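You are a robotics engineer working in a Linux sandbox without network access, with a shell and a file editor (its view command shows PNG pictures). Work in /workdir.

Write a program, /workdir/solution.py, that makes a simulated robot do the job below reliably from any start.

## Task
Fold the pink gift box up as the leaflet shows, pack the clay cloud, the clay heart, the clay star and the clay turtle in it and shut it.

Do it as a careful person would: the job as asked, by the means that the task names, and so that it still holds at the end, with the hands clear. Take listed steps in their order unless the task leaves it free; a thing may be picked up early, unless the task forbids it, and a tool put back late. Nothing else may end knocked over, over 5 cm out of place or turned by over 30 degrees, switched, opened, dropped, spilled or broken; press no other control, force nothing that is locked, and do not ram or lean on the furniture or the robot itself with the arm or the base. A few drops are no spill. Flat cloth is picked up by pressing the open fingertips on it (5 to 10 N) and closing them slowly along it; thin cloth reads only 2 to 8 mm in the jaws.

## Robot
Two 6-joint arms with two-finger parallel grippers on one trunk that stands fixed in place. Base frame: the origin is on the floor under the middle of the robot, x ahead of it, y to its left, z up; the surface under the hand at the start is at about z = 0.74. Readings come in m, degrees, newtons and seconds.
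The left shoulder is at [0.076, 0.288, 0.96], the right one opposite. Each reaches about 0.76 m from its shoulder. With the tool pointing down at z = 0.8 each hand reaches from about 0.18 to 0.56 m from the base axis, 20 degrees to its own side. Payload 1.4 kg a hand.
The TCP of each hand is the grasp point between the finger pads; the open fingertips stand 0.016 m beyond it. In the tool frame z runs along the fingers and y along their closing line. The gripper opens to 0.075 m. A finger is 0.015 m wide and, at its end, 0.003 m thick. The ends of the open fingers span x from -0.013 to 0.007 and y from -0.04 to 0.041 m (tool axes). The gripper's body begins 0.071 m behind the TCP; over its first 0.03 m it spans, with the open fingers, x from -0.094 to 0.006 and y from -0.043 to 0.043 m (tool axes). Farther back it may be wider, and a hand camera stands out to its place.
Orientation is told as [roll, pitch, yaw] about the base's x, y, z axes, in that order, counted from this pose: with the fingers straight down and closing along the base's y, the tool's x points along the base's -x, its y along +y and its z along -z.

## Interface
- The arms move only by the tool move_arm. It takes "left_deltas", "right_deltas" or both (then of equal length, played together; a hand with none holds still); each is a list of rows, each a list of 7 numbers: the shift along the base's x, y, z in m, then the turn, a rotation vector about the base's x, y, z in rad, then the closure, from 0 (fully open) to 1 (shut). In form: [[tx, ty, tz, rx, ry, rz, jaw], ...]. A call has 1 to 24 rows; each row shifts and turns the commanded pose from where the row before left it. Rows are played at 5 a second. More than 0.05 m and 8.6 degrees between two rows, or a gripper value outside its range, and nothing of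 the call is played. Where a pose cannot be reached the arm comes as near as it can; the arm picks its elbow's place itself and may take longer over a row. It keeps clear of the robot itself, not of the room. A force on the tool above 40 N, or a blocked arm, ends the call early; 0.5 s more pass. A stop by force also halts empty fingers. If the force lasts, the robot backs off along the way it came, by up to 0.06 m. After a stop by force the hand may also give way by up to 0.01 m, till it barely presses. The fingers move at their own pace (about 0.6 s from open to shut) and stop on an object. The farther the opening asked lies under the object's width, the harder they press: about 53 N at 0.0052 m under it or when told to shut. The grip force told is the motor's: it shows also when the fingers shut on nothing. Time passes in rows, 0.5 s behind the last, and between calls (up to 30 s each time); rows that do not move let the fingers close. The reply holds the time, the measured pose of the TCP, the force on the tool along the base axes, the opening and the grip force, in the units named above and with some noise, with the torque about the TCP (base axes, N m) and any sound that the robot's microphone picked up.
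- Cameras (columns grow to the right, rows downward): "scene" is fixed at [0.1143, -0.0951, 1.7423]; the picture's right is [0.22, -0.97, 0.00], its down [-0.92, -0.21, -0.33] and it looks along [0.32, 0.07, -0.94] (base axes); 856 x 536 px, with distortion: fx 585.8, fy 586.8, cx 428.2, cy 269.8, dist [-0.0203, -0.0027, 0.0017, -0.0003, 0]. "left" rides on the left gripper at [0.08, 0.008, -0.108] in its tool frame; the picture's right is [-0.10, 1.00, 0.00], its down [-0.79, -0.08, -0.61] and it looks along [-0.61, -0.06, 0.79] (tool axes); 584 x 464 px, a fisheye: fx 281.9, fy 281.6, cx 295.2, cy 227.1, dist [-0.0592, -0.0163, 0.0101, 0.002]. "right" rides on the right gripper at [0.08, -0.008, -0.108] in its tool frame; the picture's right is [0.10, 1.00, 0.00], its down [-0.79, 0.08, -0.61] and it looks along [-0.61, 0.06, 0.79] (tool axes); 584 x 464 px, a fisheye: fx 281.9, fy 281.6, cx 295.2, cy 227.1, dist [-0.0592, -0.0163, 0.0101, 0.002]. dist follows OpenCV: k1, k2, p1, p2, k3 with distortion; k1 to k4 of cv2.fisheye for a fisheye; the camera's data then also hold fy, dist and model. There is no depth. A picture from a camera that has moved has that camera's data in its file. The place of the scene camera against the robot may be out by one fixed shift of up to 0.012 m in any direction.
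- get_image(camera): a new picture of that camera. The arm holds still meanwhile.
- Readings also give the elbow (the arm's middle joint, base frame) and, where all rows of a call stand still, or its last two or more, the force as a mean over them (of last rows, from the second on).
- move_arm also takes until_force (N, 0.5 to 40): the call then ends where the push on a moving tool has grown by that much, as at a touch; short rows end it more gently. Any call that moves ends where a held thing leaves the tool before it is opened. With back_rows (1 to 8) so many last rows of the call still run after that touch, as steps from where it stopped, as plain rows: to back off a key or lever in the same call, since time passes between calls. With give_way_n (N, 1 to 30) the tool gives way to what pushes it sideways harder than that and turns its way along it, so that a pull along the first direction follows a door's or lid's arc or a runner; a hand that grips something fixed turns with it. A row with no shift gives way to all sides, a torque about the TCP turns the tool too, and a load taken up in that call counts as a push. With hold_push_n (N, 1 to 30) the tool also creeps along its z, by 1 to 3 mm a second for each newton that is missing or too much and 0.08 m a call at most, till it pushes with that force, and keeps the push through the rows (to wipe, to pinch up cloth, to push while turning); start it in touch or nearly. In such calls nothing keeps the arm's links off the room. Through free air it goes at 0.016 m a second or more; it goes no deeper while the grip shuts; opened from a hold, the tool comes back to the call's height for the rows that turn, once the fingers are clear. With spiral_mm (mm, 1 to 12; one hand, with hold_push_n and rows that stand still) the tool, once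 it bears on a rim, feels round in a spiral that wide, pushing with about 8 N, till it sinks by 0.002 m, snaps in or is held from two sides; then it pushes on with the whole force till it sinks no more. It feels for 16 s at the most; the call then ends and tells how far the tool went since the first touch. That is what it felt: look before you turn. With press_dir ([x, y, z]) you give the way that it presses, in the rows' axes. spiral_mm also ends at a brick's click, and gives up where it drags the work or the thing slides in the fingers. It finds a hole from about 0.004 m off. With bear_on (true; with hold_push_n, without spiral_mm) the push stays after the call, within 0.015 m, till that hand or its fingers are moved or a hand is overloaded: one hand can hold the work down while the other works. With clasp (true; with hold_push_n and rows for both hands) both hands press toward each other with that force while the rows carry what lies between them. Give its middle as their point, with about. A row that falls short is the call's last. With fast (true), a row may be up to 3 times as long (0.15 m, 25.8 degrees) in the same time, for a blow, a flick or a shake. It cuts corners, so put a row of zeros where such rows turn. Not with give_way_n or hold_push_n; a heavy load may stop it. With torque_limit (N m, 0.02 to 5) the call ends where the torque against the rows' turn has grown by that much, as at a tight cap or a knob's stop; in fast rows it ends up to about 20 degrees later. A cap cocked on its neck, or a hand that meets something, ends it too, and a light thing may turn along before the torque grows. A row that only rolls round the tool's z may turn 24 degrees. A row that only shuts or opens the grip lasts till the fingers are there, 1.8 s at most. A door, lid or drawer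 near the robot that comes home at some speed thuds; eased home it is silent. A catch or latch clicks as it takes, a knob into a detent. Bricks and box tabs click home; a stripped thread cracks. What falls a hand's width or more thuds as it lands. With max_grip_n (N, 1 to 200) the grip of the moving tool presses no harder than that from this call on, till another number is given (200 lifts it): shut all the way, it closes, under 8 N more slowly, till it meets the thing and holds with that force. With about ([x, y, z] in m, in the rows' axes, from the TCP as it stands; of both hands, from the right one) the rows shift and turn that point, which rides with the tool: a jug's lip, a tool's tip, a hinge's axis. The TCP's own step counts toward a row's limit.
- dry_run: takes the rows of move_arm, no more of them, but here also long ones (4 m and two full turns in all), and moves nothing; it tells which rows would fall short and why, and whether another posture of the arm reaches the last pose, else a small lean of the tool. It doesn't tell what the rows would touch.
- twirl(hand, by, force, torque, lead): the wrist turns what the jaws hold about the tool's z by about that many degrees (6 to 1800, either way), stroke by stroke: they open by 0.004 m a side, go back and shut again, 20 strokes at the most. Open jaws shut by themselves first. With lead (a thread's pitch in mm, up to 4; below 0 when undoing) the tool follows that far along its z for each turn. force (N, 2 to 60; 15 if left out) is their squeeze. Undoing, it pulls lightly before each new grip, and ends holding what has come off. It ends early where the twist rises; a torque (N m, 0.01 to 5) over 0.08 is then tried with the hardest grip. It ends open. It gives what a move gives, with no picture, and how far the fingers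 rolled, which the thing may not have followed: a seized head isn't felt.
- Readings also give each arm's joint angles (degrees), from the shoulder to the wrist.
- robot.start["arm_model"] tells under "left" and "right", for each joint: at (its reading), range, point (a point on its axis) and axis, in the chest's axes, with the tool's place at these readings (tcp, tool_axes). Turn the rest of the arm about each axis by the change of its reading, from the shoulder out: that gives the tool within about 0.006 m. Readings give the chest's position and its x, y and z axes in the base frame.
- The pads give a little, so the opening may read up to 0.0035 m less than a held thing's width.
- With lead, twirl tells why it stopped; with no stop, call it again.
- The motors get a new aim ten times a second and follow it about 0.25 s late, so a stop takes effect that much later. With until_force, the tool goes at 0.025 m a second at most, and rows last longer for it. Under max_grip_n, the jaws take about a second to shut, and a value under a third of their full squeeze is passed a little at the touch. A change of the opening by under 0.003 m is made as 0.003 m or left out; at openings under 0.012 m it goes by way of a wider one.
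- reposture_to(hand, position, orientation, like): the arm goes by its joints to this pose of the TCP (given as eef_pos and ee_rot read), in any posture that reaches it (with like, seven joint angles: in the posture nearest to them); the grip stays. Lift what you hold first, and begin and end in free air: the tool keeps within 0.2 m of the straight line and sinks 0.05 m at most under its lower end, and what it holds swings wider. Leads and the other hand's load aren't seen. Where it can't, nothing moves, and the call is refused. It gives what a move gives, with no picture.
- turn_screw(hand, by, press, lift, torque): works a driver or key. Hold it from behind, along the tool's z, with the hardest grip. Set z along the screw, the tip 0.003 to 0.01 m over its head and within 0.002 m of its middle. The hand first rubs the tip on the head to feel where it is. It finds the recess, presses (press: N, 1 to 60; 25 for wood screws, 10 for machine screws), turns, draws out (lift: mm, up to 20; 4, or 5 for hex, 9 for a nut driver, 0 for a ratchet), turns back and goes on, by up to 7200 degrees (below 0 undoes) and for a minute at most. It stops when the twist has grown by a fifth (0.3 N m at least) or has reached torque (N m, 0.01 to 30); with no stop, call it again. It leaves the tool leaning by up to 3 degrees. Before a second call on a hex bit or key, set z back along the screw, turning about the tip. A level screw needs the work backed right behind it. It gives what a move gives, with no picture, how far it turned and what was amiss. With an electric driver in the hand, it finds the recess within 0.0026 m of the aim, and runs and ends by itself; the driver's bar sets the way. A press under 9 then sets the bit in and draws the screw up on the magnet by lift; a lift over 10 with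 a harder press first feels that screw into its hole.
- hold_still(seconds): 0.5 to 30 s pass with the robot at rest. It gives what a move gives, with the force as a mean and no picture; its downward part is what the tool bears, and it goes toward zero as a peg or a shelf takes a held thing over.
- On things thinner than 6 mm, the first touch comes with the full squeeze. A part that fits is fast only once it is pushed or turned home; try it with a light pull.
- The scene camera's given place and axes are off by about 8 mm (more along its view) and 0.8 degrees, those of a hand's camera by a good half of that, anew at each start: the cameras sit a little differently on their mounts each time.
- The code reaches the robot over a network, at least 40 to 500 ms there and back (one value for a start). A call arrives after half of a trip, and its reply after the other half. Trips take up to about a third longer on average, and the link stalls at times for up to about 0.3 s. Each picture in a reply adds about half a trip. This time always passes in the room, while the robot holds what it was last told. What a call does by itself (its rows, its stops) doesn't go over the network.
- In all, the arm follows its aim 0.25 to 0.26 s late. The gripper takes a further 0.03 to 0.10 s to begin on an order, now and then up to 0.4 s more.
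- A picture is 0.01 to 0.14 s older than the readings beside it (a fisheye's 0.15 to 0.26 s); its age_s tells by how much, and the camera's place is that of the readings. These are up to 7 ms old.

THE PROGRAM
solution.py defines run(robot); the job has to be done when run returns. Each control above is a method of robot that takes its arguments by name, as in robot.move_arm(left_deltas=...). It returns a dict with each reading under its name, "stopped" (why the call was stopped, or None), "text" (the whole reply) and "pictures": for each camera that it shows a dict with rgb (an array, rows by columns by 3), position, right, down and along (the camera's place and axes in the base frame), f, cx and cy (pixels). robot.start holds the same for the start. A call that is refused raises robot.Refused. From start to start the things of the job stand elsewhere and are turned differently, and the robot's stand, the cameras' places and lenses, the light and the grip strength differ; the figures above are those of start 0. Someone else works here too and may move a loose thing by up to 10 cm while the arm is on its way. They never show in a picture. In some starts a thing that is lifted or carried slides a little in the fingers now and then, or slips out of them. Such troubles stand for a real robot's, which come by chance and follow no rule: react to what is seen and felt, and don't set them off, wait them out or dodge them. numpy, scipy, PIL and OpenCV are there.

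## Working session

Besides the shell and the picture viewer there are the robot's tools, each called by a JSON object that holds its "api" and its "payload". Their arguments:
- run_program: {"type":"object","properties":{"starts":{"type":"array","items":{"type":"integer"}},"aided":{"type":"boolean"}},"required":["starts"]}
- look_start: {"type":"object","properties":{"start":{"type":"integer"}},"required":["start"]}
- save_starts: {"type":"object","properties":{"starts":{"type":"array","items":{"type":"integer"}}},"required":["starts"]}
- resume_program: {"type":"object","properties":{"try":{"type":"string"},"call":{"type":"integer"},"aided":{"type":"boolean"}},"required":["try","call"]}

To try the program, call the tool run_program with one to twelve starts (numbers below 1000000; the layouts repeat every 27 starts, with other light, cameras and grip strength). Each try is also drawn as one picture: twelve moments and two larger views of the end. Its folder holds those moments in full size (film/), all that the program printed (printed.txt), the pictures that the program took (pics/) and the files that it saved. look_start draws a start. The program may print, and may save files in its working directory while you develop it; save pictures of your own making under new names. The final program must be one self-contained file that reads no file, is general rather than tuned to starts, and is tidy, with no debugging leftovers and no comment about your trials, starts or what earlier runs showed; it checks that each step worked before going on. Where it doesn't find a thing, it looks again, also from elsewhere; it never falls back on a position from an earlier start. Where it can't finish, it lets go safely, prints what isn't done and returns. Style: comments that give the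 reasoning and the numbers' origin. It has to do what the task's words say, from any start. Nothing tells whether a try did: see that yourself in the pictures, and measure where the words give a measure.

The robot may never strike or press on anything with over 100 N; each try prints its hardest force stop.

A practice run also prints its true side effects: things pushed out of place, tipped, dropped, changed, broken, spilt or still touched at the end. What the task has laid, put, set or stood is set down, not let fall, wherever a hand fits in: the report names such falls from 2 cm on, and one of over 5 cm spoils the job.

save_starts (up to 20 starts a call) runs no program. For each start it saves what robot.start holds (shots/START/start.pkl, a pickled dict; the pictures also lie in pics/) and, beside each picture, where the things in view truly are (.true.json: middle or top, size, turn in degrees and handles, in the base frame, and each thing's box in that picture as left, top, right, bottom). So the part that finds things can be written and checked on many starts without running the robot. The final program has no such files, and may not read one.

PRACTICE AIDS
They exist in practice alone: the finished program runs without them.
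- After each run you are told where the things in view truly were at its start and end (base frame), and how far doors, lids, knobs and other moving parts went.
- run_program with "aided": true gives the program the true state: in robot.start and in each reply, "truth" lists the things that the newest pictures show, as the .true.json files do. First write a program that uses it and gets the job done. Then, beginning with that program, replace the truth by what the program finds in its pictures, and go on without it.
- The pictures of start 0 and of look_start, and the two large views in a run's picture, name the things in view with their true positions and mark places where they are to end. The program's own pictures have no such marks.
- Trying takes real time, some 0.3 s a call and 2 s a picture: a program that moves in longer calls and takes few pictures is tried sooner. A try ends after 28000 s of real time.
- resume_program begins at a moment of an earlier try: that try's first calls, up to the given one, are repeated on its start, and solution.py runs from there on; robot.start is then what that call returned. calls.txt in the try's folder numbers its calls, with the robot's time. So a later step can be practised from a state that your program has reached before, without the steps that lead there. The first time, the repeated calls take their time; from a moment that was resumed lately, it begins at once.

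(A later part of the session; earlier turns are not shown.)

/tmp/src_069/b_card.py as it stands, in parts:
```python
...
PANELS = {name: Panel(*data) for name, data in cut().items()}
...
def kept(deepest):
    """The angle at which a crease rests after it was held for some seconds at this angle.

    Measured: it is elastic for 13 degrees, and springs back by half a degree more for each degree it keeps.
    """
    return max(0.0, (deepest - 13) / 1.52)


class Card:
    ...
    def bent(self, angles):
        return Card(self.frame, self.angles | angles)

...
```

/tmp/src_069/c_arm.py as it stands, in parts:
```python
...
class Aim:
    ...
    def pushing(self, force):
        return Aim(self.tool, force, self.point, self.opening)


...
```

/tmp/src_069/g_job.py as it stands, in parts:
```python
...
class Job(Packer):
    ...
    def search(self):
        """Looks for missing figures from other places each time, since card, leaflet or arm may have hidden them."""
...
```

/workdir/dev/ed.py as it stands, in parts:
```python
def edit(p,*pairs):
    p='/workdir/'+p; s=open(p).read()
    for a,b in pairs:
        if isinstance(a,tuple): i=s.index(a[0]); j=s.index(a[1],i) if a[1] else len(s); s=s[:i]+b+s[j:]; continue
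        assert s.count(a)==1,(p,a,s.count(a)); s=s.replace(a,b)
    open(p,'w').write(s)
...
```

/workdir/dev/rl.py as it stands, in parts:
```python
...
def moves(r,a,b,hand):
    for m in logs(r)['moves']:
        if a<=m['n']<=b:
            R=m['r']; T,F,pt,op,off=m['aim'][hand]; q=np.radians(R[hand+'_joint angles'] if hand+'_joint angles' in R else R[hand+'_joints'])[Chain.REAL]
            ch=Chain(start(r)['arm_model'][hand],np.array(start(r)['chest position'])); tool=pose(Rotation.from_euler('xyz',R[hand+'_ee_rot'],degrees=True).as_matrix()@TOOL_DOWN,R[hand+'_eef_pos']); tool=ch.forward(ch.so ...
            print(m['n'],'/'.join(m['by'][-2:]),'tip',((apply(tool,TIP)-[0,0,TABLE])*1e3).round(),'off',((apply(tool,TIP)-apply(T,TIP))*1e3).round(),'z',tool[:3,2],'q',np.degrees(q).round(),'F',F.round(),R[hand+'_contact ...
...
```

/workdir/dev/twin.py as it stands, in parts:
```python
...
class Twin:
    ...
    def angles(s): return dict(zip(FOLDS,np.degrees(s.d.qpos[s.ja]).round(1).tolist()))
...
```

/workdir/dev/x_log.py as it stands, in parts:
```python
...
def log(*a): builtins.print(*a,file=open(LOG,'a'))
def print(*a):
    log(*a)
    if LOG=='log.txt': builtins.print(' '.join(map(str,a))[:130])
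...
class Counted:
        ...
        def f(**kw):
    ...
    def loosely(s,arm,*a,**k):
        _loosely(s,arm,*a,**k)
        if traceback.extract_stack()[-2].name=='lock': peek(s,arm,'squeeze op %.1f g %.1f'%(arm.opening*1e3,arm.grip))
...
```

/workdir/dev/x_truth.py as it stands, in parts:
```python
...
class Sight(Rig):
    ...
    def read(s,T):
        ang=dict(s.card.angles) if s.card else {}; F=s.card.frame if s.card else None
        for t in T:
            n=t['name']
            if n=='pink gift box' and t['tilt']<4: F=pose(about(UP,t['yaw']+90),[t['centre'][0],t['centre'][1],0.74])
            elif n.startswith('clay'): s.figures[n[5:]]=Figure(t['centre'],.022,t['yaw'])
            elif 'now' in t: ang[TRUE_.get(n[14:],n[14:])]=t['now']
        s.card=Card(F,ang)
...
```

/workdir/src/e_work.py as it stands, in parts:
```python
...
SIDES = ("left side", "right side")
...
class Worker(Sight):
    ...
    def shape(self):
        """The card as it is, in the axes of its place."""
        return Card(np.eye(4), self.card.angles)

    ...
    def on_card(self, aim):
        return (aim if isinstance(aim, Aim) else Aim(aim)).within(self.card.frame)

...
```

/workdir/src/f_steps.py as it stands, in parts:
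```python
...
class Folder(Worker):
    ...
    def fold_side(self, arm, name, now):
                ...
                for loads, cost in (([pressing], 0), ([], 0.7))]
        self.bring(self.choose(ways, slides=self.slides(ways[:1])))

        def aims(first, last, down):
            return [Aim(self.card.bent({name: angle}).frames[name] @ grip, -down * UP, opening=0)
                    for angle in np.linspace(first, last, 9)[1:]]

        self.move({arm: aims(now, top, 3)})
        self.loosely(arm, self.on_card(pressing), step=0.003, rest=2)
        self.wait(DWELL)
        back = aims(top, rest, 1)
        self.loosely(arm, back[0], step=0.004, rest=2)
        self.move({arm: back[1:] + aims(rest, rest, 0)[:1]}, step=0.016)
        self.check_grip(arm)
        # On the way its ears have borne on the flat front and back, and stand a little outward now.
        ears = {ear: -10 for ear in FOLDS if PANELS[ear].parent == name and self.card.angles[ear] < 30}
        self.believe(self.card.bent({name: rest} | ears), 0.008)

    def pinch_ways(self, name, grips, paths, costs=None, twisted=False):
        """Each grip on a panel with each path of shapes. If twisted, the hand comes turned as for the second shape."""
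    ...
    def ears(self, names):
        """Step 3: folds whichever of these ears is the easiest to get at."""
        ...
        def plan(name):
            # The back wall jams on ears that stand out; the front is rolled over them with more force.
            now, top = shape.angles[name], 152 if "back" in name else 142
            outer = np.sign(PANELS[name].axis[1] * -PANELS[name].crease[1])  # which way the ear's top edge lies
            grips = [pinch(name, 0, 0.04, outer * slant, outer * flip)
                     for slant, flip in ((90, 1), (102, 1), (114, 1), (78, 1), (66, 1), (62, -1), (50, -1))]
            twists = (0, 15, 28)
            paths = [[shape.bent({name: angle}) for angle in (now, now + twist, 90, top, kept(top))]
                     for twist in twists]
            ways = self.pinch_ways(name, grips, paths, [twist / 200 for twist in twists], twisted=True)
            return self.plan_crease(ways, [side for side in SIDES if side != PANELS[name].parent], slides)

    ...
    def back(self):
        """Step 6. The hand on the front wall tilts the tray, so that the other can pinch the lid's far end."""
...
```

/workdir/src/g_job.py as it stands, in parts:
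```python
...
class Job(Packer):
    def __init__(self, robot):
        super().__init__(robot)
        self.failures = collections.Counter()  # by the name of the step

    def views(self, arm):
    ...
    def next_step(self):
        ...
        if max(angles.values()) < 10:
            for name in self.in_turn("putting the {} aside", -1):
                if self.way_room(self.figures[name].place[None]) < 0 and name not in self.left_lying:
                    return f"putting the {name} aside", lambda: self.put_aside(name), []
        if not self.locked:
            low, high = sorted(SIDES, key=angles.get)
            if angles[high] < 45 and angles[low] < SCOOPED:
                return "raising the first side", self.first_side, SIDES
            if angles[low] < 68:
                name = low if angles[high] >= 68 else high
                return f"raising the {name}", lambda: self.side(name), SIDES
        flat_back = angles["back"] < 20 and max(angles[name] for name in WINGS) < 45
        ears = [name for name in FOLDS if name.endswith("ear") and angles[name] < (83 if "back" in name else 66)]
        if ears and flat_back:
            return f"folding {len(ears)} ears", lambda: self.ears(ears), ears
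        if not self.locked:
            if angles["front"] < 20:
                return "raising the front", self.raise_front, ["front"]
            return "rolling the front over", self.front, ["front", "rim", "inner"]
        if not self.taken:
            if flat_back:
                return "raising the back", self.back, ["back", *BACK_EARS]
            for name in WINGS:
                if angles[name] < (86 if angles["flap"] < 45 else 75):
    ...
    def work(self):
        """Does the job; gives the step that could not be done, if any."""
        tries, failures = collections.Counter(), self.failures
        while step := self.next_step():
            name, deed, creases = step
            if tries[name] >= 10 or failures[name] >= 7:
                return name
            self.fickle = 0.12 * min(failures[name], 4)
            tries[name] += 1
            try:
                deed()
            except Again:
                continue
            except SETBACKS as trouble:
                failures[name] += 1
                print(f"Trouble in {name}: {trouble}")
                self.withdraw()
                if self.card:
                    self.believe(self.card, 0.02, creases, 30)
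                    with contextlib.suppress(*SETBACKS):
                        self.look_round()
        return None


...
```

```bash
cd /workdir; python3 - <<'EOF'
import glob,re
for d in sorted(glob.glob('runs/06[5679]_start*')):
    t=open(d+'/log.txt').read(); m=re.search(r'state [^\n]*\nSTEP \d+ t=\d+ rolling',t)
    if m:
        s=dict(re.findall(r'(\w+)=(-?\d+)',m[0])); print(d[5:].replace('_start',':'),s.get('ls'),s.get('rs'),'T%d'%t.count('Trouble in rolling'),end=' | ')
EOF
echo; sed -n '/raising the front/,$p' runs/069_start102/log.txt | grep -E "state|STEP|Trouble|rls" | cut -c1-135 | head -24; sed -n '/raising the left side/,/folding 4/p' runs/069_start85/log.txt | grep -E "state|Trouble|plan|rls|!!" | cut -c1-125 | head -12
```

```text
065:10 82 88 T0 | 065:12 84 84 T0 | 065:17 87 86 T0 | 065:18 82 85 T0 | 065:21 83 88 T0 | 065:24 87 83 T2 | 065:25 88 90 T0 | 065:6 89 86 T0 | 065:7 88 78 T7 | 065:8 89 79 T0 | 066:27 84 86 T1 | 066:28 87 87 T0 | 066:29 88 83 T0 | 066:31 82 81 T0 | 066:33 83 85 T0 | 066:37 85 85 T0 | 066:41 86 87 T4 | 066:42 85 86 T0 | 066:48 88 85 T0 | 066:51 89 86 T0 | 066:52 88 86 T0 | 067:58 84 85 T0 | 067:59 86 83 T0 | 067:63 87 87 T1 | 067:65 87 90 T0 | 067:67 86 85 T0 | 067:70 90 86 T0 | 067:73 85 87 T0 | 067:74 87 83 T0 | 067:76 86 84 T0 | 067:77 86 88 T0 | 067:80 83 87 T0 | 069:102 74 75 T6 | 069:105 85 86 T0 | 069:106 85 87 T0 | 069:123 85 85 T0 | 069:85 71 85 T0 | 069:86 82 81 T0 | 069:90 84 86 T0 | 069:96 85 82 T0 | 069:98 88 84 T0 | 069:99 91 86 T0 | 
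STEP 437 t=917 raising the front
  state [ 0.458 -0.201 19.352] front=38 back=6 ls=74 lfe=80 lbe=89 rs=75 rfe=80 rbe=87
STEP 465 t=977 rolling the front over
Trouble in rolling the front over: the inner wall is not down
   look 542 rls ok 680/5 x7 [ -6 -16  -3] inner=2+22 rim=37-20
  state [  0.486  -0.127 -40.531] front=56 rim=16 inner=24 back=5 ls=78 lfe=83 lbe=89 rs=76 rfe=82 rbe=88
STEP 542 t=1105 rolling the front over
Trouble in rolling the front over: the inner wall is not down
   look 612 rls ok 557/76 x7 [ -6 -15  -2] inner=1+24 rim=50-20 ls=90-11
  state [  0.433  -0.13  -60.251] front=55 rim=30 inner=25 back=4 ls=79 lfe=84 lbe=89 rs=76 rfe=83 rbe=88
STEP 612 t=1222 rolling the front over
Trouble in rolling the front over: the inner wall is not down
   look 684 rls ok 601/30 x7 [ -3 -15  -2] inner=1+26 rim=52-22 ls=90-8
  state [  0.456  -0.06  -43.256] front=56 rim=29 inner=27 back=4 ls=82 lfe=85 lbe=90 rs=76 rfe=83 rbe=88
STEP 684 t=1347 rolling the front over
Trouble in rolling the front over: the inner wall is not down
   look 751 rls ok 529/3 x7 [ -2 -10  -2] 
  state [  0.358  -0.042 -92.348] front=56 rim=27 inner=66 back=4 ls=90 lfe=85 lbe=89 rs=77 rfe=83 rbe=88
STEP 751 t=1464 rolling the front over
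Trouble in rolling the front over: the inner wall is not down
   look 810 rls ok 647/4 x7 [ -1 -12  -3] rim=26+16 inner=64-15
  state [  0.4    -0.026 -42.922] front=54 rim=41 inner=49 back=4 ls=90 lfe=87 lbe=90 rs=76 rfe=83 rbe=89
STEP 810 t=1578 rolling the front over
Trouble in rolling the front over: the inner wall is not down
   plan left side left [ 0.46 -0.14 18.87] score 0.86 ('right side', 0) 1.6s
   plan  left [  0.39  -0.16 -30.46] score 0.35 None 0.1s
   !! 188 {'stopped': 'stopped in row 6 (left hand): the arm was blocked (hand on something outside); the commanded pose is n
Trouble in raising the left side: stopped in row 6 (left hand): the arm was blocked (hand on something outside); the commande
   look 205 rls ok 608/1 x11 [11  8  1] 
  state [  0.396  -0.165 -31.902] ls=59 rs=86 rfe=-9 rbe=-9
   plan  left [  0.36  -0.14 -41.93] score 0.34 None 0.0s
   !! 214 {'stopped': 'stopped in row 6 (left hand): the arm was blocked (hand on something outside); the commanded pose is n
Trouble in raising the left side: stopped in row 6 (left hand): the arm was blocked (hand on something outside); the commande
   look 231 rls ok 583/10 x11 [11  7  2] 
  state [  0.36   -0.148 -41.458] ls=63 rs=85 rfe=-10 rbe=-9
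   plan  left [  0.36  -0.13 -41.65] score 0.35 None 0.0s
```

```bash
cd /workdir; python3 - <<'EOF'
exec(open('/workdir/dev/rl.py').read())
moves('069_start85',185,189,'left'); moves('069_start85',212,214,'left'); moves('069_start86',160,161,'left')
for d in sorted(glob.glob('runs/06[79]_start*')):
    t=open(d+'/log.txt').read(); m=re.search(r'raising the (left|right) side\n(?:.*\n)*?   plan  (\w+) (\[.*\]) score (\S+)',t); f=re.search(r'state (.*)\nSTEP \d+ t=\d+ folding 4',t)
    if m and float(m[4])<.7: print(d[5:],m[1],m[2],m[3],m[4],f and f[1][-50:])
EOF
```

```text
185 park/travel tip [422. -57.  25.] off [ 0. -3.  1.] z [ 0.74 -0.24 -0.64] q [ 49.  40. 120. -25. 111.  70.] F [ 0.  0. -3.] [-0.4, -0.1, 1.3] op 2.0 g 58.6
186 bring/slide tip [446. -87.  32.] off [ 6. -5.  8.] z [ 0.32 -0.72 -0.62] q [ 36.  48. 101. -16.  64.  28.] F [0. 0. 0.] [-2.4, 1.8, 2.0] op 2.0 g 58.5
187 scoop/fold_side tip [ 420. -124.   21.] off [ -0. -10.   2.] z [ 0.84  0.19 -0.51] q [ 66.  77.  44.  41. 145.   8.] F [ 0.  0. -3.] [-2.3, 7.4, 4.6] op 2.0 g 58.8
188 fold_side/loosely tip [ 419. -122.   22.] off [ 1. -5.  9.] z [ 0.85  0.21 -0.48] q [ 66.  80.  41.  43. 148.   7.] F [ -3.  -5. -23.] [0.6, 0.8, 3.3] op 8.9 g 1.0
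189 withdraw/withdraw tip [ 419. -123.   20.] off [-0. -2. -2.] z [ 0.85  0.21 -0.49] q [ 66.  79.  40.  43. 147.   7.] F [0. 0. 0.] [-0.3, 2.8, 2.3] op 8.9 g 1.8
212 bring/slide tip [438. -98.  27.] off [ 3. -4.  4.] z [ 0.05 -0.66 -0.75] q [37. 57. 75. 19. 57. 10.] F [0. 0. 0.] [4.0, -2.9, -0.6] op 2.0 g 58.7
213 side/fold_side tip [ 412. -128.   21.] off [-1. -8.  3.] z [ 0.8   0.17 -0.57] q [ 66.  79.  39.  46. 141.   2.] F [ 0.  0. -3.] [-2.3, 8.4, 4.8] op 2.0 g 59.0
214 fold_side/loosely tip [ 411. -123.   20.] off [ 1. -0.  8.] z [ 0.82  0.21 -0.53] q [ 67.  81.  37.  48. 144.   2.] F [ -4.  -4. -23.] [-0.8, 4.4, 2.9] op 7.3 g 1.1
160 park/travel tip [389. 130.  23.] off [-3. -2.  0.] z [ 0.49 -0.59 -0.64] q [ 12.  28. 145. -35.  62.  18.] F [ 0.  0. -2.] [0.8, 0.2, -0.2] op 2.0 g 53.0
161 bring/slide tip [431. 128.  26.] off [-2. -4.  4.] z [ 0.48 -0.6  -0.63] q [ 10.  32. 134. -28.  60.  16.] F [0. 0. 0.] [-2.6, -1.0, 1.5] op 2.0 g 53.0
067_start58 left left [  0.4   -0.11 -19.  ] 0.65 back=3 ls=90 lfe=-10 lbe=-10 rs=90 rfe=-10 rbe=-12
067_start77 left left [  0.36   0.03 -19.17] 0.08 9.173] ls=90 lfe=-10 lbe=-10 rs=88 rfe=-11 rbe=-14
069_start102 left left [  0.38  -0.04 -24.38] 0.66  back=5 ls=90 lfe=-10 lbe=-10 rs=89 rfe=-10 rbe=-8
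069_start85 left left [  0.39  -0.16 -30.46] 0.35  0.36   -0.133 -43.984] ls=71 rs=85 rfe=-10 rbe=-9
069_start99 left left [  0.35  -0.09 -39.94] 0.20 9.943] ls=90 lfe=-10 lbe=-10 rs=89 rfe=-10 rbe=-12
```

```bash
cd /workdir; cat > /tmp/e1.py <<'EOF'
exec(open('/workdir/dev/ed.py').read())
edit(F,("""        self.loosely(arm, self.on_card(pressing), step=0.003, rest=2)
""","""        # An arm that yields too far to the push is stopped as blocked; then it pushes less.
        for share in (1, 0.6, 0.3):
            with contextlib.suppress(Trouble):
                self.loosely(arm, self.on_card(pressing.pushing(share * push)), step=0.003, rest=2)
                break
"""),
(("""            twists = (0, 15, 28)
""","""            ways = self.pinch_ways(name, grips, paths, [twist / 200"""),"""            # The flat back springs up beside an ear that stands out, and the two edges lock like blunt scissors,
            # unless the side leans in till the ear is over the back.
            side, inward, twists = PANELS[name].parent, 16 * ("back" in name), (0, 15, 28)
            paths = [[shape.bent({name: angle, side: max(shape.angles[side], 88 + lean if lean else 0)})
                      for angle, lean in ((now, 0), (now + twist, inward), (max(now + twist, 10) + 2, inward * 0.8),
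                                          (50, 0), (100, 0), (top, 0), (kept(top), 0))] for twist in twists]
"""))
edit(G,("""        self.failures = collections.Counter()  # by the name of the step
""","""        self.tries, self.failures = collections.Counter(), collections.Counter()  # by the name of the step
"""),
("""            if angles[low] < 68:
                name = low if angles[high] >= 68 else high
                return f"raising the {name}", lambda: self.side(name), SIDES
""","""            for name in (high, low):
                # A side that leans out lifts its ears into the rim's way; but after some tries it has to do.
                fussy = self.tries[f"raising the {name}"] < 4 and (
                    angles["front"] < 20 or self.failures["rolling the front over"] > 2)
                if angles[name] < (79 if fussy else 68):
                    return f"raising the {name}", lambda: self.side(name), SIDES
"""),
("""lambda: self.ears(ears), ears
""","""lambda: self.ears(ears), [*ears, *SIDES]
"""),
("""        tries, failures = collections.Counter(), self.failures
""","""        tries, failures = self.tries, self.failures
"""))
EOF
python3 /tmp/e1.py; grep -n "RESTS" src/d_sight.py | head; grep -n "def study" -A42 src/d_sight.py | cut -c1-150
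```

```text
21:RESTS = {("front", "rim", "inner"): [(0, 0, 0), (22, 0, 0), (45, 0, 0), (45, 30, 20), (55, 60, 55), (90, 85, 95)],
23:RESTS |= {(name,): [-8, 15, 40, 65, 88] for name in FOLDS if name not in sum(RESTS, ())}
337:        for names, rests in RESTS.items():
306:    def study(self, pictures, far=0.12, turned=30):
307-        """Fits the card to pictures; tells whether it is there as believed, or within this distance and turn."""
308-        state, covariance = self.reset(TILT, 0, [0.005, 0.05, 0.05] if self.holder else 1e-4)
309-        best = self.fit_creases(pictures, state, covariance)
310-        if not best.good:
311-            looser = np.zeros(len(state))
312-            looser[PLACE], looser[CREASES] = [0.008, 0.008, 0.05], np.radians(4 + 4 * (np.abs(state[CREASES]) > 0.1))
313-            looser[[CREASES.start + FOLDS.index(name) for name in TRAY if self.locked]] = 0
314-            looser[TILT] = np.array([0.008, 0.1, 0.1]) * bool(self.holder)
315-            back = np.radians(7) * np.eye(len(state))[CREASES.start + FOLDS.index("back")]
316-            for sign in (0, 1, -1) if self.card.angles["back"] > 12 else [0]:
317-                fit = self.fit_creases(pictures, state + sign * back, covariance + np.diag(looser ** 2))
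318-                best = fit if fit.score > best.score + 10 else best
319-        if not best.good:
320-            for seed in self.seeds(pictures, flat_place(self.card.frame), far, turned):
321-                fit = self.fit_creases(pictures, *self.reset(PLACE, seed, [0.012, 0.012, 0.07], state, covariance))
322-                if fit.good and fit.right > 45 and fit.score > best.score + 25:
323-                    best = fit
324-        if best.fair:
325-            self.adopt(best)
326-        return best.fair
327-
328-    def adopt(self, fit):
329-        self.state, self.covariance = fit[2:]
330-        self.card = self.card_of(self.state, flat=True)
331-        for arm in self.arms:
332-            arm.offsets = self.state[ERRORS[arm.name]][:12].reshape(2, 6).sum(0)
333-
334-    def fit_creases(self, pictures, *prior):
335-        """Creases that are all but unknown are tried at each of their likely rests."""
336-        best = self.fit_all(pictures, *prior)
337-        for names, rests in RESTS.items():
338-            index = [CREASES.start + FOLDS.index(name) for name in names]
339-            if prior[1][index, index].max() > np.radians(20) ** 2:
340-                fits = [self.fit_all(pictures, *self.reset(index, np.radians(rest), 0.2, *prior)) for rest in rests]
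341-                scores = [fit.score for fit in fits]
342-                if np.ptp(scores) > 12 and max(scores) > best.score + 10:
343-                    best = fits[np.argmax(scores)]
344-                    prior = self.reset(index, best.state[index], 0.15, *prior)
345-        return best
346-
347-    def believe(self, card, spread=0.003, loose=(), doubt=7):
348-        """After a deed the card should be like this, give or take this far, and some degrees in changed creases."""
```

```bash
cd /workdir; ls; wc -l src/*.py; awk 'length>120{print FILENAME": "FNR}' src/*.py
```

```text
MUJOCO_LOG.TXT
__pycache__
dev
old
pics
runs
shots
solution.py
src
start0
   196 src/a_base.py
   149 src/b_card.py
   323 src/c_arm.py
   499 src/d_sight.py
   504 src/e_work.py
   553 src/f_steps.py
   406 src/g_job.py
  2630 total
```

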